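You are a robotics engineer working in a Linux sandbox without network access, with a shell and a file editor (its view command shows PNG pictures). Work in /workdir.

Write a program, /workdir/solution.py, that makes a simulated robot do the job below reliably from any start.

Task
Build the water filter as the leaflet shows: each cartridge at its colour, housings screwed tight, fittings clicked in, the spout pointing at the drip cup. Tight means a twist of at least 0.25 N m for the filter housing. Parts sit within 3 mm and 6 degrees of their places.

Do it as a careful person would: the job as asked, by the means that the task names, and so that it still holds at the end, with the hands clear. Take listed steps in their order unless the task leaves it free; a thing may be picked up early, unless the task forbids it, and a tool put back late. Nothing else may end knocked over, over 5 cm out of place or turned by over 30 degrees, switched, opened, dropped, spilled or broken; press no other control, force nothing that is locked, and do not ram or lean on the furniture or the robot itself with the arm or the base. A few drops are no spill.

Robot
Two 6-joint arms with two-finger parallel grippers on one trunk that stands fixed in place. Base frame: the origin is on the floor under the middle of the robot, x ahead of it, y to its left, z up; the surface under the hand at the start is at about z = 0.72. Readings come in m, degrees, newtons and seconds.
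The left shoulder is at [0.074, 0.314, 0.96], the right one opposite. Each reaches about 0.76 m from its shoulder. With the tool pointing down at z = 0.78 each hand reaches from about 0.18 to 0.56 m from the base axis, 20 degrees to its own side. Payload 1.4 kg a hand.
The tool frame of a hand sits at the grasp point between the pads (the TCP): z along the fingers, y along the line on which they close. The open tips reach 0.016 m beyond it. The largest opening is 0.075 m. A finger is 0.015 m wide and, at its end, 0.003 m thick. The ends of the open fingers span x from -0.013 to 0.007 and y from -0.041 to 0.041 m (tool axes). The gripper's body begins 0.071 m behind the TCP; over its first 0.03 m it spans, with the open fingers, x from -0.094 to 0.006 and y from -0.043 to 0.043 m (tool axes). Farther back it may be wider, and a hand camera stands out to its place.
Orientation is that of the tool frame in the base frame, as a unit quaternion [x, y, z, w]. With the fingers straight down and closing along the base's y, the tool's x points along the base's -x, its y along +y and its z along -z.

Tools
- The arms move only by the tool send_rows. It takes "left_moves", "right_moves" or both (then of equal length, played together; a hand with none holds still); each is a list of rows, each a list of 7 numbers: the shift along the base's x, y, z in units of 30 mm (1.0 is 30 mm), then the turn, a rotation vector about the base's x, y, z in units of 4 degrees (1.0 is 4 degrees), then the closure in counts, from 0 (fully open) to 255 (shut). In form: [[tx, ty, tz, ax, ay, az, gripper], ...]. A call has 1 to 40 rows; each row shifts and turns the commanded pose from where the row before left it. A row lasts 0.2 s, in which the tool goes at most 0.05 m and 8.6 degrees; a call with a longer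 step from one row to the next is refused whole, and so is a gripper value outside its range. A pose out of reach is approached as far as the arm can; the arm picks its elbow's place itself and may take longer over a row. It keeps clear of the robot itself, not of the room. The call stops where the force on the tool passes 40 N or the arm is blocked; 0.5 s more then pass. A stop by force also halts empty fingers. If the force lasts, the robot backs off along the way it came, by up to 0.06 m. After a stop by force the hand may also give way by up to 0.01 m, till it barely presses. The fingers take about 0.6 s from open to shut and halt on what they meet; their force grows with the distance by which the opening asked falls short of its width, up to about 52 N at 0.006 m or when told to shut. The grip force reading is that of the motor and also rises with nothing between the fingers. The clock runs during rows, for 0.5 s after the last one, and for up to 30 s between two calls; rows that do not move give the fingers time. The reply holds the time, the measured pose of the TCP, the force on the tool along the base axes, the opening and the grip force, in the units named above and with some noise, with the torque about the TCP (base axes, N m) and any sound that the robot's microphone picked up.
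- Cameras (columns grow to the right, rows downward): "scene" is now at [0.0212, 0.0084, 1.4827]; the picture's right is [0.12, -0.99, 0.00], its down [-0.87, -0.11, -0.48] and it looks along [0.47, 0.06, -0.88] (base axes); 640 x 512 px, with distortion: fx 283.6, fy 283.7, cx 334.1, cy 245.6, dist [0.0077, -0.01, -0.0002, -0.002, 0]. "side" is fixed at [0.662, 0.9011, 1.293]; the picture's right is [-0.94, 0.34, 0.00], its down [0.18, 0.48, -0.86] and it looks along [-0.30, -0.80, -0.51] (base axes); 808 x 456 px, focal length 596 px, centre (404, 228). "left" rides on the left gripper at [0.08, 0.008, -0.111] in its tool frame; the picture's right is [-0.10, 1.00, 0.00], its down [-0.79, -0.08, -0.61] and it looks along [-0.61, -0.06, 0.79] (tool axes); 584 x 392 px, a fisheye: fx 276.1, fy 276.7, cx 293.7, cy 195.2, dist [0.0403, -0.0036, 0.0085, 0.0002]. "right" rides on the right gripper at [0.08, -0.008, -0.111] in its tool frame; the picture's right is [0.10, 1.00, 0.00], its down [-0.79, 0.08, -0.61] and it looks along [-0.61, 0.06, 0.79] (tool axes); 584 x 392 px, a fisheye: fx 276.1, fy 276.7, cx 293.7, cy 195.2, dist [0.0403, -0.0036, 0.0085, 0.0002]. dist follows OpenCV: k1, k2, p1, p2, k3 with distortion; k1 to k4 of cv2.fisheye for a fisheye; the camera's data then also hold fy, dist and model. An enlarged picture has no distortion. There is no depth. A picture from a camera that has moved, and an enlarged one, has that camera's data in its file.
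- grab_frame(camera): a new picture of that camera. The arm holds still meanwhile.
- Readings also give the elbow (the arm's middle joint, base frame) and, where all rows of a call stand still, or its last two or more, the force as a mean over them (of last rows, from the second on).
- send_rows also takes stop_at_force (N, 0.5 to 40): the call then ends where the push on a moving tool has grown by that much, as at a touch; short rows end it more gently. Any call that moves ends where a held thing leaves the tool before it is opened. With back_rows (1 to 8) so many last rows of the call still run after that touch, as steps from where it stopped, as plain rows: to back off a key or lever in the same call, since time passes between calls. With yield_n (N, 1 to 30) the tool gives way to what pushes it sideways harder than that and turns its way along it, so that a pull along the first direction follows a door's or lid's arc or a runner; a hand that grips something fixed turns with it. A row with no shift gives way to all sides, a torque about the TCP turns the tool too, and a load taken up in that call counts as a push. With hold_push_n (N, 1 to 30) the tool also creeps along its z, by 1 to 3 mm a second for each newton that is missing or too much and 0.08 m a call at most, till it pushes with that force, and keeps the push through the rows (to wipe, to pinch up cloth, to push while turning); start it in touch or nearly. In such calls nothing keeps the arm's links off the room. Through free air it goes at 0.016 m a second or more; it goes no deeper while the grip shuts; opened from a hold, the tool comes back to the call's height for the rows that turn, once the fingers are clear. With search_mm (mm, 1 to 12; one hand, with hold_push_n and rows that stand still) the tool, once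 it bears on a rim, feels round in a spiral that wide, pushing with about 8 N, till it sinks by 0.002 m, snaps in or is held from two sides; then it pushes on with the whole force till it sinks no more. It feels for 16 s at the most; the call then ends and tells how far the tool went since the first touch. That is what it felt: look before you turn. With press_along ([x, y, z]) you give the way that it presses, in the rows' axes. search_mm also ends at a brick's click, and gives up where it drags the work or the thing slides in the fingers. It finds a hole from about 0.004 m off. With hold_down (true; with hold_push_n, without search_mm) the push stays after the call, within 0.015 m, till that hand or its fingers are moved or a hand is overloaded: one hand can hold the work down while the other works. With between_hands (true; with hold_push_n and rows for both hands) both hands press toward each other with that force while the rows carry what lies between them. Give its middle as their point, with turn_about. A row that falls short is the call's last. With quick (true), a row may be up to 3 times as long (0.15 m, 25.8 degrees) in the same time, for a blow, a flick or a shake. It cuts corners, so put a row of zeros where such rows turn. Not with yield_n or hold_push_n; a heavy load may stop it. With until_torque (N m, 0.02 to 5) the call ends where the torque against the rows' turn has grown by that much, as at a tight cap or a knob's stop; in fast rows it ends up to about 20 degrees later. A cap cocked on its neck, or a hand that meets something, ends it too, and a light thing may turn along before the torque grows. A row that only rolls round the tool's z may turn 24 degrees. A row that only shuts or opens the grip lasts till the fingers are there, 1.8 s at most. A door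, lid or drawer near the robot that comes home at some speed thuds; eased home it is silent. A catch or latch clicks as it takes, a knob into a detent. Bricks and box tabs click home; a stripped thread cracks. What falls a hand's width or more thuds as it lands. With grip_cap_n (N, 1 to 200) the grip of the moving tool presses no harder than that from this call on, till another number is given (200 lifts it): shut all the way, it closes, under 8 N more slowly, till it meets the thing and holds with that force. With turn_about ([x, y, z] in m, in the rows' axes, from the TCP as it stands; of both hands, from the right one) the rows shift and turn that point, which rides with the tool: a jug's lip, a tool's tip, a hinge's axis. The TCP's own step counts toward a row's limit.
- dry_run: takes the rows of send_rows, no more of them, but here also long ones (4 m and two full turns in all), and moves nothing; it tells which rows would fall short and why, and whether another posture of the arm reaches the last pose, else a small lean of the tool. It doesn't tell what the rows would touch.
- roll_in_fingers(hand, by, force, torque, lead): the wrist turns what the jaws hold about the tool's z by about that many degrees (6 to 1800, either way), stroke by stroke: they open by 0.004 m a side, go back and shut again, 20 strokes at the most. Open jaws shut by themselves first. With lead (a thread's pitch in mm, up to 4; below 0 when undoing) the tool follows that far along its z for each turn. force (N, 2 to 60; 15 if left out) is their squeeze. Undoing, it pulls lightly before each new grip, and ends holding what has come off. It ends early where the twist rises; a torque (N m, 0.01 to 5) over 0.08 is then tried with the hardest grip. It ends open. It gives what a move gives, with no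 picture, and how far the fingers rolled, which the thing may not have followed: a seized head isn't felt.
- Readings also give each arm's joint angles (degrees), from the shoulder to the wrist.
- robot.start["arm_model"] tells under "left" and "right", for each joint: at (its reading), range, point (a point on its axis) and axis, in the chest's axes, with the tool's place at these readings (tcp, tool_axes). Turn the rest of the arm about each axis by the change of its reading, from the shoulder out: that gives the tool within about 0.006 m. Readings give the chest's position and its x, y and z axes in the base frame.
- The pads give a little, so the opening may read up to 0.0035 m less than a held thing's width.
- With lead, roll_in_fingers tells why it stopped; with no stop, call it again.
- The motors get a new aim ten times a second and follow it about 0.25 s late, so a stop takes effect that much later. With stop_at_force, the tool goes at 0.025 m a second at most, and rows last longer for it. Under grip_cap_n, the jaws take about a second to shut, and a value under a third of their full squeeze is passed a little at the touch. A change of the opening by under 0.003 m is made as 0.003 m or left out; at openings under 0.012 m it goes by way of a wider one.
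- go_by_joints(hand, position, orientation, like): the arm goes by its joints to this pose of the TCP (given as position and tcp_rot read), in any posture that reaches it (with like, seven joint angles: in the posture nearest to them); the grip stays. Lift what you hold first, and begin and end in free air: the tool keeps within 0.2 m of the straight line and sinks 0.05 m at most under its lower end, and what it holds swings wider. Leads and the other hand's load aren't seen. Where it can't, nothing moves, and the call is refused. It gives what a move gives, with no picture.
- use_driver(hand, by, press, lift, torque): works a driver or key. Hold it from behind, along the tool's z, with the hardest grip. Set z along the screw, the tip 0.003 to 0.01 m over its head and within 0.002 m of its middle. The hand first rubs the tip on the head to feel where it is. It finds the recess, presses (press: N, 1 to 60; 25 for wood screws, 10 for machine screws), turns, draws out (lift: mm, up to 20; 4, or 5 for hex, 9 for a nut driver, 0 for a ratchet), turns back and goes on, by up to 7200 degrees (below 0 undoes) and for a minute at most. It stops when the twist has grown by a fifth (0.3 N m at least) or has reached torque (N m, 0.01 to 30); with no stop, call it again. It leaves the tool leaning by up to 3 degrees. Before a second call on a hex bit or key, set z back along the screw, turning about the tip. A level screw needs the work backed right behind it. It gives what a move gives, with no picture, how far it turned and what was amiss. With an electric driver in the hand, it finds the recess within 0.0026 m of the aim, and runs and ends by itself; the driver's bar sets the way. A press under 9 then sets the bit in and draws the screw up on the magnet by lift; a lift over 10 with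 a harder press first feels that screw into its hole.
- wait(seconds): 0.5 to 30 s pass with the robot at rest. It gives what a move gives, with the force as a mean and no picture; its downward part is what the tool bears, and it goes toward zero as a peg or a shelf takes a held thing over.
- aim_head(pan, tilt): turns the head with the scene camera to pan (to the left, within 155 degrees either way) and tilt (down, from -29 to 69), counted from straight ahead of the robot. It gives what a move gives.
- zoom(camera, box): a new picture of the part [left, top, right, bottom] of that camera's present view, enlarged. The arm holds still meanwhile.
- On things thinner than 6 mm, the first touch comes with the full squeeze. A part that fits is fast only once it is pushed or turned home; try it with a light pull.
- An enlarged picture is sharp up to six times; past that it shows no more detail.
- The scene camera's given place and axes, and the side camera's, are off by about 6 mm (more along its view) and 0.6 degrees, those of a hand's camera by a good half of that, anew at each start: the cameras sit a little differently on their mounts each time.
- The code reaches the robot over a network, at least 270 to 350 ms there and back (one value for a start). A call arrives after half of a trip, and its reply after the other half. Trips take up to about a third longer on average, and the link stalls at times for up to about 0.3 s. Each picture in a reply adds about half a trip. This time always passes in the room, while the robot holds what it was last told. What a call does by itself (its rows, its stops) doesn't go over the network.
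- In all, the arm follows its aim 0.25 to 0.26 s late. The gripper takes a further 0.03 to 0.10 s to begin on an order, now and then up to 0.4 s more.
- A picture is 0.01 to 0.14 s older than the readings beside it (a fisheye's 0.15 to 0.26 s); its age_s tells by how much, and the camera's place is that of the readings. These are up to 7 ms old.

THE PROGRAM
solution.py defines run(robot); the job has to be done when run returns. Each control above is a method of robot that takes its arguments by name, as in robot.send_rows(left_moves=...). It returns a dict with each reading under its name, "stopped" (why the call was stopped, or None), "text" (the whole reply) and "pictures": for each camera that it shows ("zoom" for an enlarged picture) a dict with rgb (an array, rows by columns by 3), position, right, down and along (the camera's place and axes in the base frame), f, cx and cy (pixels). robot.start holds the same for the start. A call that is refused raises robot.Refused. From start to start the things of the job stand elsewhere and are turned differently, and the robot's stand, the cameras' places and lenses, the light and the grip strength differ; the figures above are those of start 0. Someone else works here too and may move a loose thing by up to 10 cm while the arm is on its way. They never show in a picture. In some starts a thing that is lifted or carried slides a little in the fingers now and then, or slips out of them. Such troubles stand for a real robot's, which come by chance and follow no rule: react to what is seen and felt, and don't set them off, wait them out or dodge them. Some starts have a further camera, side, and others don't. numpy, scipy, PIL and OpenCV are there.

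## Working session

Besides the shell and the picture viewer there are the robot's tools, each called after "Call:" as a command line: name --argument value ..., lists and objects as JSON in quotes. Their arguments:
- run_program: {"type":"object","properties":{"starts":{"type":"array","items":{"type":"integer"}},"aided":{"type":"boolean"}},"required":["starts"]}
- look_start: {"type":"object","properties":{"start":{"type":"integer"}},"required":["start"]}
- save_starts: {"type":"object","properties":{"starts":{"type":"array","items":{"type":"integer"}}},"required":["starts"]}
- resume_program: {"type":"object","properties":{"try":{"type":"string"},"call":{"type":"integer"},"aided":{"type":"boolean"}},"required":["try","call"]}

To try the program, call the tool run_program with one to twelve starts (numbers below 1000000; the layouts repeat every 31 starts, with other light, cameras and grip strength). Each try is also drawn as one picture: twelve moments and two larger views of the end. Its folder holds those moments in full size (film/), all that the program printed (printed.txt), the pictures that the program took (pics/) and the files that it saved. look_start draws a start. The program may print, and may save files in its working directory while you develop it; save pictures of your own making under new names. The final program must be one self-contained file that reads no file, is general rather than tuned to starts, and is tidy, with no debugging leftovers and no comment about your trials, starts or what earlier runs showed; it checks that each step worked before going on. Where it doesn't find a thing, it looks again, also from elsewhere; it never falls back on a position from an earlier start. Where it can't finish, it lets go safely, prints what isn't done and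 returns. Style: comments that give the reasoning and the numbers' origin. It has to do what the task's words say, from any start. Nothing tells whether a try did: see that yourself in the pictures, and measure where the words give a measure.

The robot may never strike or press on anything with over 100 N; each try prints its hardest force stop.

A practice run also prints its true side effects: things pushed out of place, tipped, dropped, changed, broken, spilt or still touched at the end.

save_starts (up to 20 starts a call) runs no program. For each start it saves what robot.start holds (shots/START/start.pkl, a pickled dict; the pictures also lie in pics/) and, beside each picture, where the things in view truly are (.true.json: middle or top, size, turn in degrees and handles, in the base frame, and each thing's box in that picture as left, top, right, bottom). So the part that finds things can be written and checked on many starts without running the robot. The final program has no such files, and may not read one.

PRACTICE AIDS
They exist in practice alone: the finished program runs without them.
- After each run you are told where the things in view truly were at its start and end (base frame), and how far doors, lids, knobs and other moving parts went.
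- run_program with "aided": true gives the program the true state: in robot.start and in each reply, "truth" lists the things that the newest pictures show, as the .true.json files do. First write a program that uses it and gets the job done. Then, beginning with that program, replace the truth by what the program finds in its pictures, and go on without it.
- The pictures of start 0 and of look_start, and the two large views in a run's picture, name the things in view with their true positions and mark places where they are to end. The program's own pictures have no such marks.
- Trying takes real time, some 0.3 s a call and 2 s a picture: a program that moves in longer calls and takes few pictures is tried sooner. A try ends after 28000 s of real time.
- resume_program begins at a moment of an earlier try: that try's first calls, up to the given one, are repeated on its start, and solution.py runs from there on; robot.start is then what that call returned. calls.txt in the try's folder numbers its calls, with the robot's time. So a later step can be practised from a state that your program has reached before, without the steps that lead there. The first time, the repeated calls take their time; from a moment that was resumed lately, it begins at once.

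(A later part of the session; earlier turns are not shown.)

```bash
cd /workdir && cat src/i_hands.py src/h_plan.py
```

```text
from h_plan import *

# ----------------------------------------------------------------------------------------------
# Moving, looking, picking up and putting down
# ----------------------------------------------------------------------------------------------


def done(stopped):
    if stopped:
        raise Trouble(stopped)


def waiting_posture(arm):
    return arm.joints_for(pose(attitude(0, 25 * DEG), [0.25, 0.3 * SIDE[arm.hand], 1.03]))


def disc_round(point, radius):
    return point + radius * np.array([X, -X, Y, -Y])


class Hands:
    def __init__(self, robot):
        self.arms = {hand: Arm(robot, hand) for hand in SIDE}
        self.world = World()
        self.planner = Planner(self.world, self.arms.values())
        self.draw = np.random.default_rng(3)
        self.base = None
        self.active = None      # the arm that is not in its waiting posture
        self.source = None      # the pose and the holder that the held thing was taken from
        self.clear = 0.0        # the height to which its TCP must rise before it may go elsewhere

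    # ---- moving

    def go(self, arm, q, speed=0.2):
        if self.active not in (None, arm):
            self.park(self.active)
        self.active, self.clear = arm, 0.0
        legs = self.world.route(arm, q) if joint_room(q) > 0 else None
        if legs is None:
            note("noway", joint_room(q) / DEG, self.world.ease(arm, np.array([arm.q, q]), arm.opening).min(1), q / DEG, arm.q / DEG)
            raise Trouble("no free way")
        for leg in legs:
            done(arm.follow([leg], speed))

    def park(self, arm):
        self.go(arm, waiting_posture(arm))
        self.active = None

    def settle(self, arm, T, point, tolerance):
        """Lands at a pose in free air, until a point of the tool frame is where that pose puts it."""
        for _ in range(4):
            done(arm.land(T))
            miss = apply(arm.tcp, point) - apply(T, point)
            note("land", miss / MM)
            if norm(miss * [1, 1, 0.6]) < tolerance:
                break
            if norm(miss) > 12 * MM:
                self.bump(arm)

    def bump(self, arm):
        """The arm is held up by something, so the loose things next to it may have been pushed."""
        centres = balls(arm, arm.q[None], arm.opening)[1][0]
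        for thing in self.world.others(arm.held):
            if thing.kind.grips and thing.loose and (self.world.distances(centres, [thing]) - RADII).min() < 12 * MM:
                thing.lost = True
                if thing.holder:
                    thing.holder.lost = True
        raise Trouble("something is in the way")

    def lift(self, arm, rise):
        way = Z if arm.held else upward(arm.tcp)
        while joint_room(arm.joints_for(shifted(arm.tcp, way * rise))) < 0 < rise:
            rise -= 5 * MM
        if rise > 0:
            done(arm.ease_to(shifted(arm.tcp, way * rise), 6 * MM))

    def hover(self, arm, T, rise, opening):
        """Goes to `rise` above a pose that lies among things, and sets the fingers for it."""
        self.go(arm, arm.joints_for(shifted(T, upward(T) * rise)))
        arm.width = opening - SPARE
        arm.grip(opening)
        self.clear = arm.tcp[2, 3]

    def rise_clear(self, arm):
        if self.clear:
            self.lift(arm, self.clear - arm.tcp[2, 3])
        self.clear = 0.0

    # ---- looking

    def shoot(self, arm, points):
        view = arm.shoot(points)
        if arm.held:
            arm.held.T = view.T @ inv(arm.mount) @ arm.in_hand
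        return view

    def frame(self, arm, thing, *more):
        """A picture that takes in a thing and more points."""
        if arm.held:
            arm.held.T = arm.tcp @ arm.in_hand
        return self.shoot(arm, np.vstack([thing.centre + 1.2 * (thing.corners - thing.centre), *more]))

    def viewpoints(self, arm, point, near, far, count):
        """Free postures, high over the table, from which the camera sees a point beside the fingers."""
        n, uniform = 4000, self.draw.uniform
        R = attitude(heading(point - waist(arm.hand)) + uniform(-80, 80, n) * DEG, uniform(-15, 50, n) * DEG,
                     uniform(-70, 70, n) * DEG)
        ray = unit(np.stack([uniform(-0.55, 0.55, n), uniform(-0.85, -0.28, n), np.ones(n)], 1))
        T = poses(R, point - np.einsum("nij,nj->ni", R, apply(arm.mount, ray * uniform(near, far, (n, 1)))))
        q = arm.joints_for(T[T[:, 2, 3] > 0.91])
        q = q[joint_room(q) > 6 * DEG][:3 * count]
        return q[self.world.ease(arm, q, arm.opening).min(1) > 3][:count] if len(q) else q

    def look_from_elsewhere(self, point, radius, near=0.22, far=0.36):
        """The arm and a picture of the surroundings of a point, from a new side."""
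        arms = sorted(self.arms.values(), key=lambda a: norm(point - waist(a.hand)) - 0.15 * (a is self.active))
        for arm in arms:
            for q in self.viewpoints(arm, point, near, far, 3)[:1]:
                self.go(arm, q)
                return arm, self.shoot(arm, disc_round(point, radius))
        raise Trouble("no place to look from")

    def locate(self, view, thing, cov, T=None):
        """Fits a thing in a view, leaving out the edges that other things hide."""
        cover([view], self.world.others(thing))
        T = thing.T if T is None else T
        found = fit(view, thing.shape, T, cov)
        for wider in (1.5, 2.5):
            if found.support < 0.7:
                found = max(found, fit(view, thing.shape, T, cov * wider ** 2), key=lambda f: f.support)
        return found

    def see_holder(self, arm, view, holder):
        """Places the base or the block, and what rides on it, as this hand sees it now. Returns a
        function that gives the covariance of that at any point."""
        place = holder.T[:3, 3]
        level = pose(spin(2, heading(holder.T[:3, 0])), [*place[:2], TABLE]) @ holder.kind.rests[0]
        found = self.locate(view, holder, arm.doubt(place) + spread([2 * MM, 2 * MM, MM], [0, 0, DEG]), level)
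        note(holder.kind.name, found, holder.T)
        if found.support < 0.4 and found.count > 60:
            holder.lost = True
            raise Trouble("the %s is not where it was" % holder.kind.name)
        if found.support > 0.4:
            self.world.move(holder, found.T)
        return lambda point: about(point, place) @ found.cov @ about(point, place).T

    def see_loose(self, arm, view, thing):
        """Places a thing that is not held as this hand sees it now. Returns how much too high it looks."""
        place = thing.T[:3, 3]
        if thing.kind is SPOUT and thing.holder:    # its mirror finish shows its turn, but not its place
            cov = self.see_holder(arm, view, thing.holder)(place) + spread(0.3 * MM, np.array([0.7, 0.7, 4]) * DEG)
        else:
            cov = arm.doubt(place) + about_centre(thing.shape, thing.T, [4, 4, 1], [1.5, 1.5, 4])
        found = self.locate(view, thing, cov)
        note("loose", found, thing.T, colour_match(view, thing.shape, found.T))
        if found.support < 0.45 or found.support * colour_match(view, thing.shape, found.T) ** 0.5 < 0.38:
            thing.lost = True
            raise Trouble("it is not where it was")
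        thing.T = rested(thing.kind, found.T)
        return apply(found.T, thing.shape.centre) - thing.centre

    def see_held(self, arm, fresh=False):
        """Measures how the thing sits in the fingers. Unless it is freshly taken, it is believed to have
        slid or tipped between the pads only where that suits the picture clearly better."""
        thing, view = arm.held, self.frame(arm, arm.held)
        tcp = view.T @ inv(arm.mount)
        M = about(thing.T[:3, 3], apply(tcp, TIP)) @ np.kron(np.eye(2), tcp[:3, :3])
        cov = M @ spread(np.array([3, 0.7, 3]) * MM, np.array([1, 4, 1]) * DEG) @ M.T
        found = self.locate(view, thing, cov)
        if not fresh:
            steady = self.locate(view, thing, cov / 25)
            found = steady if steady.support > found.support - 0.06 else found
        note("held", found, thing.T)
        slid = norm(apply(found.T @ inv(thing.T), apply(tcp, TIP)) - apply(tcp, TIP))
        if found.support < 0.4 and found.count > 15 or slid > 15 * MM:
            raise Trouble("it is not seen in the fingers")
        thing.T, arm.in_hand = found.T, inv(tcp) @ found.T

    # ---- picking up and putting down

    def pick(self, arm, thing, grip, turn, lift):
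        relative = turn @ grip.T
        goal, opening = thing.T @ relative, min(grip.width + SPARE, OPEN)
        rise = rise_for(thing, thing.T, goal)
        self.hover(arm, goal, rise, opening)
        arm.width = grip.width
        offset = self.see_loose(arm, self.frame(arm, thing), thing)
        if not np.isfinite(self.world.stance_costs(arm, (thing.T @ relative)[None], opening, rise, True)[0]):
            raise Trouble("seen from close by, that grip has no room")
        goal = shifted(thing.T @ relative, offset)
        self.settle(arm, shifted(goal, upward(goal) * (rise - 10 * MM)), TIP, 2.5 * MM)
        for tolerance in (1.6, 2.5, 4):
            done(arm.ease_to(goal))
            miss = norm(apply(arm.tcp, TIP) - apply(goal, TIP))
            note("down", (apply(arm.tcp, TIP) - apply(goal, TIP)) / MM)
            if not tolerance * MM < miss < 9 * MM:
                break
        if miss > 4 * MM:
            self.bump(arm)
        arm.grip(0, grip_cap_n=thing.kind.squeeze)
        note("grip", arm.opening / MM, arm.squeeze, difference(arm.tcp, goal))
        # The pads give by up to 3.5 mm, so thin things read as shut; the picture tells of those.
        if not -6 * MM < arm.opening - grip.width < 3 * MM:
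            thing.lost = True
            raise Trouble("the fingers did not close on it")
        self.source = thing.T, thing.holder
        thing.T, thing.holder = shifted(thing.T, offset), None
        arm.hold(thing)
        self.lift(arm, lift)
        self.clear = 0.0
        self.see_held(arm, fresh=True)

    def turn_costs(self, arm, T, rise):
        """What it costs to put the held thing at pose T, for each of its turns."""
        thing, before = arm.held, arm.held.T
        arm.held, thing.T = None, T
        tcp = T @ thing.kind.turns @ inv(arm.in_hand)
        costs = self.world.stance_costs(arm, tcp, min(arm.width + SPARE, OPEN), rise, True)
        arm.held, thing.T = thing, before
        return costs

    def bring(self, arm, T, rise):
        """Carries the held thing to `rise` above pose T. Returns the turn about its z that suits best."""
        costs = self.turn_costs(arm, T, rise)
        if not np.isfinite(costs.min()):
            raise Trouble("it can't be put there with this grip")
        turn = arm.held.kind.turns[np.argmin(costs)]
        self.go(arm, arm.joints_for(shifted(T @ turn @ inv(arm.in_hand), Z * rise)), 0.15)
        self.clear = arm.tcp[2, 3]
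        return turn

    def let_go(self, arm):
        thing = arm.held
        arm.hold(None)
        thing.T = arm.tcp @ arm.in_hand
        arm.grip(min(arm.width + SPARE, OPEN))
        self.lift(arm, rise_for(thing, thing.T, arm.tcp))
        self.clear = 0.0

    def put_down(self, arm, T):
        """Leaves the held thing on the table. The aim lies 2 mm deep, so that it surely touches."""
        thing = arm.held
        T = T @ self.bring(arm, T, 35 * MM)
        self.see_held(arm)
        self.settle(arm, shifted(T @ inv(arm.in_hand), Z * 15 * MM), arm.in_hand[:3, 3], 4 * MM)
        done(arm.ease_to(shifted(T @ inv(arm.in_hand), Z * -2 * MM)))
        self.let_go(arm)
        thing.T = pose(T[:3, :3], [*thing.T[:2, 3], T[2, 3]])
        self.see_loose(arm, self.frame(arm, thing), thing)

    def put_aside(self, arm):
        """Leaves the held thing wherever there is room near by; failing that, where it came from."""
        thing = arm.held
        thing.T = arm.tcp @ arm.in_hand
        rests = self.planner.spare_rests(thing)
        costs = [self.turn_costs(arm, T, 35 * MM).min() + 3 * norm(T[:3, 3] - thing.T[:3, 3])
                 + 4 * self.planner.whim * self.draw.random() for T in rests]
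        if np.isfinite(min(costs, default=np.inf)):
            self.put_down(arm, rests[int(np.argmin(costs))])
        else:
            self.put_down(arm, self.source[0])
            thing.holder = self.source[1]
from g_find import *

# ----------------------------------------------------------------------------------------------
# Choosing grips. Where no one grip serves both where a thing is and where it is to go, it is put
# down on the table on the way, turned or stood up, and taken anew by either hand.
# ----------------------------------------------------------------------------------------------
EASY = 3.5      # a move that costs less needs no stop on the way
STOP = 1.5      # what a stop costs


def rise_for(thing, T, tcp):
    """How far the hand has to come down from above, for fingertips and thing to be clear at first."""
    top = apply(T, thing.shape.corners)[:, 2].max()
    return np.maximum(top + 25 * MM - tcp[..., 2, 3], 35 * MM)


def spout_stands(block, count):
    return block.T @ poses(spin(2, np.arange(count) * 2 * np.pi / count), Z * BLOCK_TOP * MM)


class Planner:
    def __init__(self, world, arms):
        self.world, self.arms = world, list(arms)
        self.draw = np.random.default_rng(2)
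        self.whim = 0.0     # noise on the costs, so that a step that failed is tried another way

    def grip_costs(self, thing, T, rise=0.0, allowed=True):
        """For each arm and grip of a thing at pose T: what its best turn costs, and which turn that is."""
        kind, before = thing.kind, thing.T
        costs = np.full((len(self.arms), len(kind.grips), len(kind.turns)), np.inf)
        thing.T = T
        for arm, row, mask in zip(self.arms, costs, np.broadcast_to(allowed, costs.shape[:2])):
            grips = [grip for grip, wanted in zip(kind.grips, mask) if wanted]
            if grips:
                tcp = (T @ kind.turns @ np.array([grip.T for grip in grips])[:, None]).reshape(-1, 4, 4)
                opening = np.repeat([min(grip.width + SPARE, OPEN) for grip in grips], len(kind.turns))
                row[mask] = self.world.stance_costs(
                    arm, tcp, opening, np.maximum(rise_for(thing, T, tcp), rise)).reshape(len(grips), -1)
        thing.T = before
        costs += self.whim * self.draw.random(costs.shape)
        return costs.min(2), costs.argmin(2)

    def final_costs(self, thing, goal, rise, allowed=True):
        suits = np.array([grip.cost for grip in thing.kind.grips])
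        return self.grip_costs(thing, goal, rise, allowed & np.isfinite(suits))[0] + suits

    def effort(self, thing, goal, rise):
        """A measure by which to take the easiest of several things first."""
        here = self.grip_costs(thing, thing.T)[0]
        return min((here + self.final_costs(thing, goal, rise, np.isfinite(here))).min(), EASY + STOP + here.min())

    def spare_rests(self, thing, spots=12):
        """Poses in which the thing could be left: on the roomiest parts of the table, or for the spout,
        which can't stand, in its block."""
        if thing.kind is SPOUT:
            return list(spout_stands(self.world.of_kind(BLOCK)[0], 12))
        others = self.world.others(thing) + self.world.room[1:]
        grid = np.stack(np.meshgrid(np.arange(0.26, 0.55, 0.02), np.arange(-0.4, 0.45, 0.02), TABLE + 0.005), -1)
        grid = grid.reshape(-1, 3)
        room = self.world.distances(grid, others) + self.draw.random(len(grid)) * 0.01
        rests = []
        for _ in range(spots):
            spot = grid[np.argmax(room)] * [1, 1, 0] + Z * TABLE
            room[np.linalg.norm(grid - spot, axis=1) < 0.075] = -1
            for rest in thing.kind.rests:
                ways = headings(thing.kind, rest)
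                for R in spin(2, ways[::len(ways) // 8 or 1] + self.draw.random()):
                    T = pose(R, spot - R @ apply(rest, thing.shape.centre) * [1, 1, 0]) @ rest
                    if self.world.distances(apply(T, thing.shape.skin[:, :3]), others).min() > 12 * MM:
                        rests.append(T)
        return rests

    def next_move(self, thing, lift, goal, rise):
        """The first move of the cheapest way to the goal: arm, grip, turn, and where to put the thing."""
        here, turns = self.grip_costs(thing, thing.T, lift)
        if thing.kind is SPOUT:     # wherever it goes, its stem has to find a hole
            here += [grip.cost for grip in SPOUT.grips]
        there = self.final_costs(thing, goal, rise)
        first, target = here + there, goal
        if first.min() > EASY and np.isfinite(here).any() and np.isfinite(there).any():
            # The grips that serve at either end are enough for one stop; only two stops need them all.
            for allowed in (np.isfinite(here) | np.isfinite(there), True):
                rests = self.spare_rests(thing)
                costs = np.array([here] + [self.grip_costs(thing, T, allowed=allowed)[0] for T in rests] + [there])
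                flat = costs.reshape(len(costs), -1)
                moves = np.array([(row + flat).min(1) for row in flat]) + STOP
                total, after = dijkstra(np.where(np.isfinite(moves), moves, 0), indices=len(flat) - 1,
                                        return_predecessors=True)
                note("stops", thing.kind.name, len(rests), total[0], after[0], after[after[0]] if after[0] >= 0 else -1)
                if np.isfinite(total[0]):
                    first, target = here + costs[after[0]], (rests + [goal])[after[0] - 1]
                    break
        if not np.isfinite(first.min()):
            raise Trouble("no grip serves" + " where it lies" * (not np.isfinite(here).any()))
        a, g = np.unravel_index(np.argmin(first), first.shape)
        note("PLAN", thing.kind.name, first.min(), self.arms[a].hand, g, turns[a, g], target is goal, target[:3, 3])
        return self.arms[a], thing.kind.grips[g], thing.kind.turns[turns[a, g]], target
```

```bash
cd /workdir && cat src/g_find.py src/j_survey.py
```

```text
from f_world import *

# ----------------------------------------------------------------------------------------------
# Finding things in pictures: patches of colour suggest poses, and edges confirm them
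# ----------------------------------------------------------------------------------------------
# Hue (the angle of log R/G and log B/G, taken against the table's grey) and its tolerance.
HUES = {NAVY: (136, 35), CLAY: (-45, 20), RUBBER: (-5, 18), LEAF: (-132, 30), BRASS: (-80, 14)}
FOUND, SURE = 0.55, 0.88    # scores from which a thing counts as found, and no better pose is sought


def colour_map(view, spared=None):
    """For each pixel, one bit for each colour that it may have. A thing may fill a close picture, so
    its pixels can be spared when the table's grey is taken."""
    if view.colours is None:
        log, plain = cv2.GaussianBlur(view.log, (0, 0), 1), view.free.copy()
        if spared is not None:
            cv2.fillConvexPoly(plain, cv2.convexHull(spared.astype(np.int32)), 0)
        pixels = np.mgrid[4:view.size[0]:8, 4:view.size[1]:8].reshape(2, -1).T
        x, y, _ = view.at_height(pixels, TABLE).T
        on_table = (x > 0.2) & (x < 0.6) & (y > -0.45) & (y < 0.6) & (plain[pixels[:, 1], pixels[:, 0]] > 0)
        log = log - np.median(log[tuple(pixels[on_table | (on_table.sum() < 200), ::-1].T)], 0)
        red, blue, light = log[..., 0] - log[..., 1], log[..., 2] - log[..., 1], log.mean(2)
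        hue, vivid = np.arctan2(blue, red), np.hypot(red, blue) > 0.22
        masks = {colour: vivid & (np.abs(wrap(hue - centre * DEG)) < tolerance * DEG)
                 for colour, (centre, tolerance) in HUES.items()}
        stripes = np.abs(light - cv2.GaussianBlur(light, (0, 0), 3))
        masks.update({WHITE: ~vivid & (light > 0), BLACK: ~vivid & (light < -0.5), GLASS: blue - red > 0.06,
                      BARS: cv2.blur(np.minimum(stripes, 0.15) * ~vivid, (21, 21)) > 0.05})
        view.colours = sum(mask.astype(np.uint16) << colour for colour, mask in masks.items()) * view.free
    return view.colours


def colour_match(view, shape, T):
    """The share of a shape's visible skin that has its colour in the picture: a geometric mean over its
    colours, so that one which is missing tells."""
    skin, eye = shape.skin, apply(inv(T), view.eye)
    skin = skin[((eye - skin[:, :3]) * skin[:, 3:6]).sum(1) > 0]
    skin = skin[~shape.hides(eye, skin[:, :3], -MM, glass=True)]
    points = apply(T, skin[:, :3])
    shown = view.shows(points)
    if not shown.any():
        return 1.0
    u, v = view.project(points[shown]).round().astype(int).T
    colours, seen = skin[shown, 6].astype(int), colour_map(view, view.project(points))[v, u]
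    shares = np.array([(seen[colours == c] >> c & 1).mean() for c in set(colours) - {METAL}])
    return max(0.0, float(np.exp(np.log(shares + 0.03).mean()) - 0.03)) if len(shares) else 1.0


def likeness(views, shape, T):
    """A quick measure of how well a pose suits the edges in some pictures, forgiving a few pixels."""
    outlines = [outline for outline in (Outline(view, shape, T, most=80) for view in views) if outline.count >= 8]
    steps = np.concatenate([outline.steps(outline.pixels[:, None], 2)[:, 0] for outline in outlines] + [np.zeros(5)])
    return float((steps / (steps + 2 * HALF_STEP)).mean())


def headings(kind, rest):
    """Turns about the vertical that look different, so close that no edge moves more than 10 mm."""
    upright = abs(rest[2, 2]) > 0.99
    if upright and kind.round:
        return np.zeros(1)
    period = 2 * np.pi / (len(kind.turns) if upright else 1)
    reach = np.ptp(apply(rest, kind.shape.corners)[:, :2], axis=0).max() * 0.7
    return np.linspace(0, period, max(12, int(period * reach / 0.010)), endpoint=False)


def guesses(view, kind, known=(), levels=(0,)):
    """For each patch of a kind's colour and each of its rests, on the table or at some level (mm) above
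    it, the poses that would explain the patch."""
    mask = (colour_map(view) >> kind.colour & 1).astype(np.uint8)
    for thing in known:
        points = apply(thing.T, thing.shape.skin[thing.shape.skin[:, 6] == kind.colour, :3])
        if len(points) and np.all((points - view.eye) @ view.T[:3, 2] > 0.03):
            hull = cv2.convexHull(view.project(points).astype(np.int32))
            cv2.polylines(cv2.fillConvexPoly(mask, hull, 0), [hull], True, 0, 5)
    mask = cv2.morphologyEx(cv2.morphologyEx(mask, cv2.MORPH_CLOSE, np.ones((5, 5))), cv2.MORPH_OPEN, np.ones((3, 3)))
    skin = kind.shape.skin[kind.shape.skin[:, 6] == kind.colour]
    for contour in cv2.findContours(mask, cv2.RETR_EXTERNAL, cv2.CHAIN_APPROX_SIMPLE)[0]:
        patch = cv2.moments(cv2.convexHull(contour))
        if patch["m00"] < 100:
            continue
        centre = np.array([patch["m10"], patch["m01"]]) / patch["m00"]
        for rest in [standing(level) @ rest for level in levels for rest in kind.rests]:
            middle = apply(rest, skin[:, :3]).mean(0)
            place = view.at_height(centre, TABLE + middle[2])
            if not (0.12 < place[0] < 0.8 and -0.56 < place[1] < 0.62 and view.shows(place[None])[0]):
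                continue
            group = []
            for R in spin(2, headings(kind, rest)):
                T = pose(R, place - R @ middle) @ rest
                area = cv2.contourArea(cv2.convexHull(view.project(apply(T, skin[:, :3])).astype(np.float32)))
                if 0.3 * area < patch["m00"] < 4 * area:
                    group.append(T)
            yield group


def rested(kind, T):
    """A pose set square on the table or the rack, unless it is too far from that to be a reading's error."""
    for rest in kind.rests:
        axis, centre = T[:3, 2], apply(T, kind.shape.centre)
        square = unit(axis * [1, 1, 0]) * norm(rest[:2, 2]) + Z * rest[2, 2]
        if axis @ square > np.cos(6 * DEG):
            level = turned(T, swing(axis, square), centre)
            for height in TABLE + rest[2, 3] + np.array([0, RACK_TOP]) * MM:
                if abs(height - level[2, 3]) < 5.5 * MM:
                    return shifted(level, Z * (height - level[2, 3]))
    return T


def about_centre(shape, T, shift, turn):
    """Covariance of a pose whose shape may have shifted, and turned about its middle."""
    M = about(T[:3, 3], apply(T, shape.centre))
    return M @ spread(np.multiply(shift, MM), np.multiply(turn, DEG)) @ M.T


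def confirm(views, shape, T, least=0.35, keep=0.6):
    """Fits a pose in every view that shows at least that share of it. Returns a score and the mean
    pose. Unknown things may stand in the way, so only the better views are kept."""
    cov, results = about_centre(shape, T, [3, 3, 1.5], [2, 2, 3]), []
    for view in views:
        found = refine(view, shape, T, T, cov)
        if found.share > least and found.count >= 15:
            results.append((found.support * colour_match(view, shape, found.T) ** 0.5, found))
    results = sorted(results, key=lambda result: -result[0])[:max(2, int(keep * len(results)))]
    if not results:
        return 0.0, T
    weights = [score ** 4 * inv(found.cov + cov / 9) + 1e-6 * np.eye(6) for score, found in results]
    nudge = np.linalg.solve(sum(weights), sum(w @ difference(found.T, T) for w, (_, found) in zip(weights, results)))
    return np.mean([score for score, _ in results]) - 0.1 / len(results) ** 2, nudged(T, nudge)


def best_of(view, shape, group, doubt=0.0):
    """The best fit that starts from the likeliest poses of a group."""
    group = sorted(group, key=lambda T: -likeness([view], shape, T) - 0.5 * colour_match(view, shape, T))[:2]
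    return max((fit(view, shape, T, about_centre(shape, T, [5, 5, 1], [1, 1, 8]) + doubt) for T in group),
               key=lambda found: found.support)


def cover(views, things):
    for view in views:
        view.covers = [(t.shape, t.T, 1.5 * MM) for t in things]


def find(views, kind, known, count=1, levels=(0,), tumbled=False):
    """Up to `count` things of a kind that the views show besides the known ones. A tumbled thing may
    lie on others at any slant."""
    cover(views, known)
    finds = []

    def taken(T, things):
        skin = kind.shape.skin
        points, patch = apply(T, skin[::3, :3]), skin[skin[:, 6] == kind.colour, :3].mean(0)
        return any(norm(t.centre - apply(T, kind.shape.centre)) < 15 * MM
                   or t.kind is kind and norm(apply(t.T, patch) - apply(T, patch)) < 15 * MM
                   or np.mean(t.shape.distance(apply(inv(t.T), points)) < -3 * MM) > 0.15 for t in things)

    def better_than(least):
        things = []
        for score, thing in sorted(finds, key=lambda f: -f[0]):
            if score > least and not taken(thing.T, things):
                things.append(thing)
        return things[:count]

    for view in views:
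        for group in filter(None, guesses(view, kind, known + better_than(SURE), levels)):
            sure = better_than(SURE)
            if len(sure) < count:
                found = best_of(view, kind.shape, group, about_centre(kind.shape, group[0], [4, 4, 7], 13) * tumbled)
                if found.support > 0.45 and not taken(found.T, known + sure):
                    score, T = confirm(views, kind.shape, found.T)
                    finds.append((score, Thing(kind, rested(kind, T))))
                    note("find", kind.name, score, finds[-1][1].centre, T[:3, 2])
    return better_than(FOUND)


def find_among(views, kind, known, group, least=0.35):
    """The thing near the one of some rough poses that suits all views best; None if none does."""
    cover(views, known)
    finds = []
    for T in sorted(group, key=lambda T: -likeness(views, kind.shape, T))[:8]:
        finds.append(confirm(views, kind.shape, confirm(views, kind.shape, T, least)[1], least, 1))
    score, T = max(finds, key=lambda f: f[0])
    note("among", kind.name, score, T[:3, 3], heading(T[:3, 0]) / DEG, [(round(float(s), 2), round(heading(T[:3, 0]) / DEG)) for s, T in finds])
    return Thing(kind, rested(kind, T)) if score > FOUND else None
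from i_hands import *

# ----------------------------------------------------------------------------------------------
# Getting to know the arms and the table, and finding things again
# ----------------------------------------------------------------------------------------------
# Postures whose pictures together cover the table, for the left arm and mirrored for the right one:
# x, y, z of the TCP, lean and bearing.
SURVEY = ((0.34, 0.10, 1.0, 15, -20), (0.24, 0.10, 0.98, 0, -20), (0.24, 0.30, 0.98, -10, 0),
          (0.35, 0.31, 1.0, 3, 12), (0.43, 0.30, 1.0, 20, 0), (0.44, 0.20, 1.02, 32, 10))
# What the leaflet lists, and what that stands in; tall things first, since they hide the others.
STOCK = [(kind, 1) for kind in CARTRIDGES[::-1]] + [(HOUSING, 3), (BLOCK, 1), (RING, 3), (CUP, 1), (DISC, 3), (GRID, 1),
                                                    (KNOB, 1), (NIPPLE, 1)]


class Surveyor(Hands):
    def sweep(self, arm, postures=SURVEY, scatter=0.0):
        """Wide pictures from postures over the table."""
        s = SIDE[arm.hand]
        for posture in postures:
            x, y, z, lean, bearing = posture + scatter * self.draw.uniform(-1, 1, 5) * [0.05, 0.05, 0.01, 10, 25]
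            q = arm.joints_for(pose(attitude(s * bearing * DEG, lean * DEG), [x, s * y, z]))
            if joint_room(q) > 0 and self.world.ease(arm, q[None], arm.opening).min() > 2:
                self.go(arm, q, 0.25)
                for left, right in ((-1.15, 0.05), (-0.05, 1.15)):
                    yield self.shoot(arm, apply(arm.tcp @ arm.mount, [[left, -0.95, 1], [right, 0.25, 1]]))

    def survey(self, scatter=0.0):
        arms = sorted(self.arms.values(), key=lambda arm: arm is not self.active)
        return [view for arm in arms for view in self.sweep(arm, scatter=scatter)]

    def wake(self):
        """Raises both arms and finds where each camera sits on its hand."""
        for arm in self.arms.values():
            arm.agree()
            done(arm.follow([waiting_posture(arm)]))
        for arm in self.arms.values():
            for _ in range(3):
                if arm.find_fingers():
                    break
                self.look_from_elsewhere(np.array([0.35, 0.25 * SIDE[arm.hand], TABLE]), 0.1, 0.3, 0.4)

    def spot_base(self):
        """The base, by its blue label, as an arm that is not yet calibrated sees it."""
        for scatter in (0, 1, 1):
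            for arm in self.arms.values():
                for q in self.viewpoints(arm, np.array([0.45, 0.02, TABLE]), 0.36, 0.46, 2 + scatter):
                    self.go(arm, q, 0.25)
                    view = self.shoot(arm, disc_round(np.array([0.45, 0.02, TABLE]), 0.22))
                    for group in filter(None, guesses(view, BASE)):
                        found = best_of(view, BASE.shape, group, arm.doubt(group[0][:3, 3]))
                        note("spot", found, found.T)
                        if found.support > 0.7 and found.share > 0.6:
                            return arm, [(view.q, view.side, inv(view.T) @ found.T, found.cov)]
        raise Trouble("the base is not found")

    def sight_base(self, arm, base, sightings):
        """Looks at the base from the eight postures that tell most about the arm's errors (each time
        the one that adds most information). Returns where this arm takes the base to be."""
        middle = base[:3, 3] + Z * 0.03
        postures = list(self.viewpoints(arm, middle, 0.25, 0.45, 150))
        noise = np.repeat([0.6 * MM, 0.15 * DEG], 3)[:, None]
        gains = [J.T @ J for J in (arm.error_jacobian(q, 0, middle) / noise * ERROR_SIZE for q in postures)]
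        known, chosen = np.eye(len(ERROR_SIZE)), []
        while len(sightings) < 8 and postures:
            while len(chosen) + len(sightings) < 8 and postures:
                k = int(np.argmax([np.linalg.slogdet(known + gain)[1] for gain in gains]))
                known += gains.pop(k)
                chosen.append(postures.pop(k))
            while chosen:
                self.go(arm, chosen.pop(int(np.argmin([norm(q - arm.q) for q in chosen]))), 0.25)
                view = self.shoot(arm, apply(base, BASE.shape.corners * 1.2))
                found = self.locate(view, Thing(BASE, base), 2 * arm.doubt(base[:3, 3]))
                note("cal", found, base)
                if found.support > 0.6 and found.share > 0.4:
                    sightings.append((view.q, view.side, inv(view.T) @ found.T, found.cov))
                    base = calibrate(arm, sightings, base, True)
        return base

    def learn_arms(self):
        """Calibrates both arms on the base, which is taken to stand midway between their verdicts."""
        first, sightings = self.spot_base()
        seen = first.tcp @ first.mount @ sightings[0][2]
        base = calibrate(first, sightings, pose(spin(2, heading(seen[:3, 0])), [*seen[:2, 3], TABLE]) @ BASE.rests[0], True)
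        records, verdicts = {arm: sightings if arm is first else [] for arm in self.arms.values()}, []
        for arm in sorted(records, key=lambda arm: arm is not first):
            base = self.sight_base(arm, base, records[arm])
            verdicts.append(base)
        base = nudged(verdicts[0], difference(verdicts[1], verdicts[0]) / 2)
        for arm, sightings in records.items():
            calibrate(arm, sightings, base, False)
        note("base at", base[:3, 3] / MM, heading(base[:3, 0]) / DEG, difference(*verdicts) / MM)
        self.base = Thing(BASE, base)
        self.world.things.append(self.base)

    def find_furniture(self, views):
        """The table's corner gives the walls and the neighbouring work place, which is kept clear of."""
        world = self.world
        corners = [pose(None, [x, y, TABLE]) for x in np.arange(0.15, 0.24, 0.01) for y in np.arange(-0.58, -0.4, 0.01)]
        table = find_among(views, TABLE_TOP, world.things, corners, 0.05)
        if table is None:
            return False
        x, y, _ = table.T[:3, 3]
        boards = [pose(spin(2, turn * DEG), [x + dx, y + dy, TABLE]) @ LEAFLET.rests[0] for turn in (-5, -2, 1, 4)
                  for dx in np.arange(0.36, 0.425, 0.01) for dy in np.arange(0.45, 0.56, 0.015)]
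        leaflet = find_among(views, LEAFLET, world.things, boards, 0.1)
        if leaflet is None:
            return False
        world.screens = [leaflet, Thing(LEAFLET, pose(None, [x + 0.385, y + 1.155, TABLE]) @ LEAFLET.rests[0]),
                         obstacle((0.15, 0.945, 0), (0.32, 2, 0.05), table.T)]
        world.room[2:] = [obstacle((-1, -1, 0), (2, y, 2)), obstacle((x + 0.58, -1, 0), (2, 2, 2)),
                          obstacle((0.05, 1.1, 0), (0.4, 2, 0.2), table.T)]
        return True

    def find_spout(self, views, known):
        for block in self.world.of_kind(BLOCK):
            spout = find_among(views, SPOUT, known, spout_stands(block, 72))
            if spout:
                turn = heading((inv(block.T) @ spout.T)[:3, 0])
                return [Thing(SPOUT, block.T @ pose(spin(2, turn), Z * BLOCK_TOP * MM), block)]
        return []

    def take_stock(self):
        """Finds the furniture and all things, with more pictures from other places while any is missing."""
        world, views = self.world, []
        for scatter in (0, 1, 1):
            views += self.survey(scatter)
            for kind, count in STOCK:
                for _ in range(count):      # things that touch show as one patch, until one of them is known
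                    lacking = count - len(world.of_kind(kind))
                    if lacking:
                        world.things += find(views, kind, world.others(None), lacking, (RACK_TOP, 0)[kind is not RING:])
            if not world.of_kind(SPOUT):
                world.things += self.find_spout(views, world.others(None))
            furnished = world.screens or self.find_furniture(views)
            missing = [kind.name for kind, count in STOCK + [(SPOUT, 1)] if len(world.of_kind(kind)) < count]
            if furnished and not missing:
                break
        else:
            raise Trouble("not found: " + ", ".join(missing or ["the table's corner and the leaflet"]))
        rack = find_among(views, RACK, world.others(None), [
            pose(R, [*ring.T[:2, 3], TABLE]) for ring in world.of_kind(RING) for R in spin(2, headings(RACK, np.eye(4)))])
        world.things += [rack] if rack else []

    def find_again(self, thing):
        """Looks round the place where a thing was last seen, and then over the whole table."""
        views, spot = [], np.r_[thing.centre[:2], TABLE + 0.02]
        for stage in range(5):
            if stage < 3:
                views += [self.look_from_elsewhere(spot, 0.17)[1] for _ in range(2 - min(stage, 1))]
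            else:
                views += self.survey(stage - 3)
            known = [t for t in self.world.others(thing) if t.holder is not thing and not t.lost]
            if thing.kind is SPOUT:
                found = self.find_spout(views, known)
            else:
                found = find(views, thing.kind, known) or find(views, thing.kind, known, 1, (6, 20, 36, 50), True)
            if found:
                self.world.move(thing, min(found[0].T @ thing.kind.turns, key=lambda T: norm(difference(T, thing.T)[3:])))
                thing.holder, thing.lost = found[0].holder, False
                return
        raise Trouble("the %s is not found" % thing.kind.name)
```

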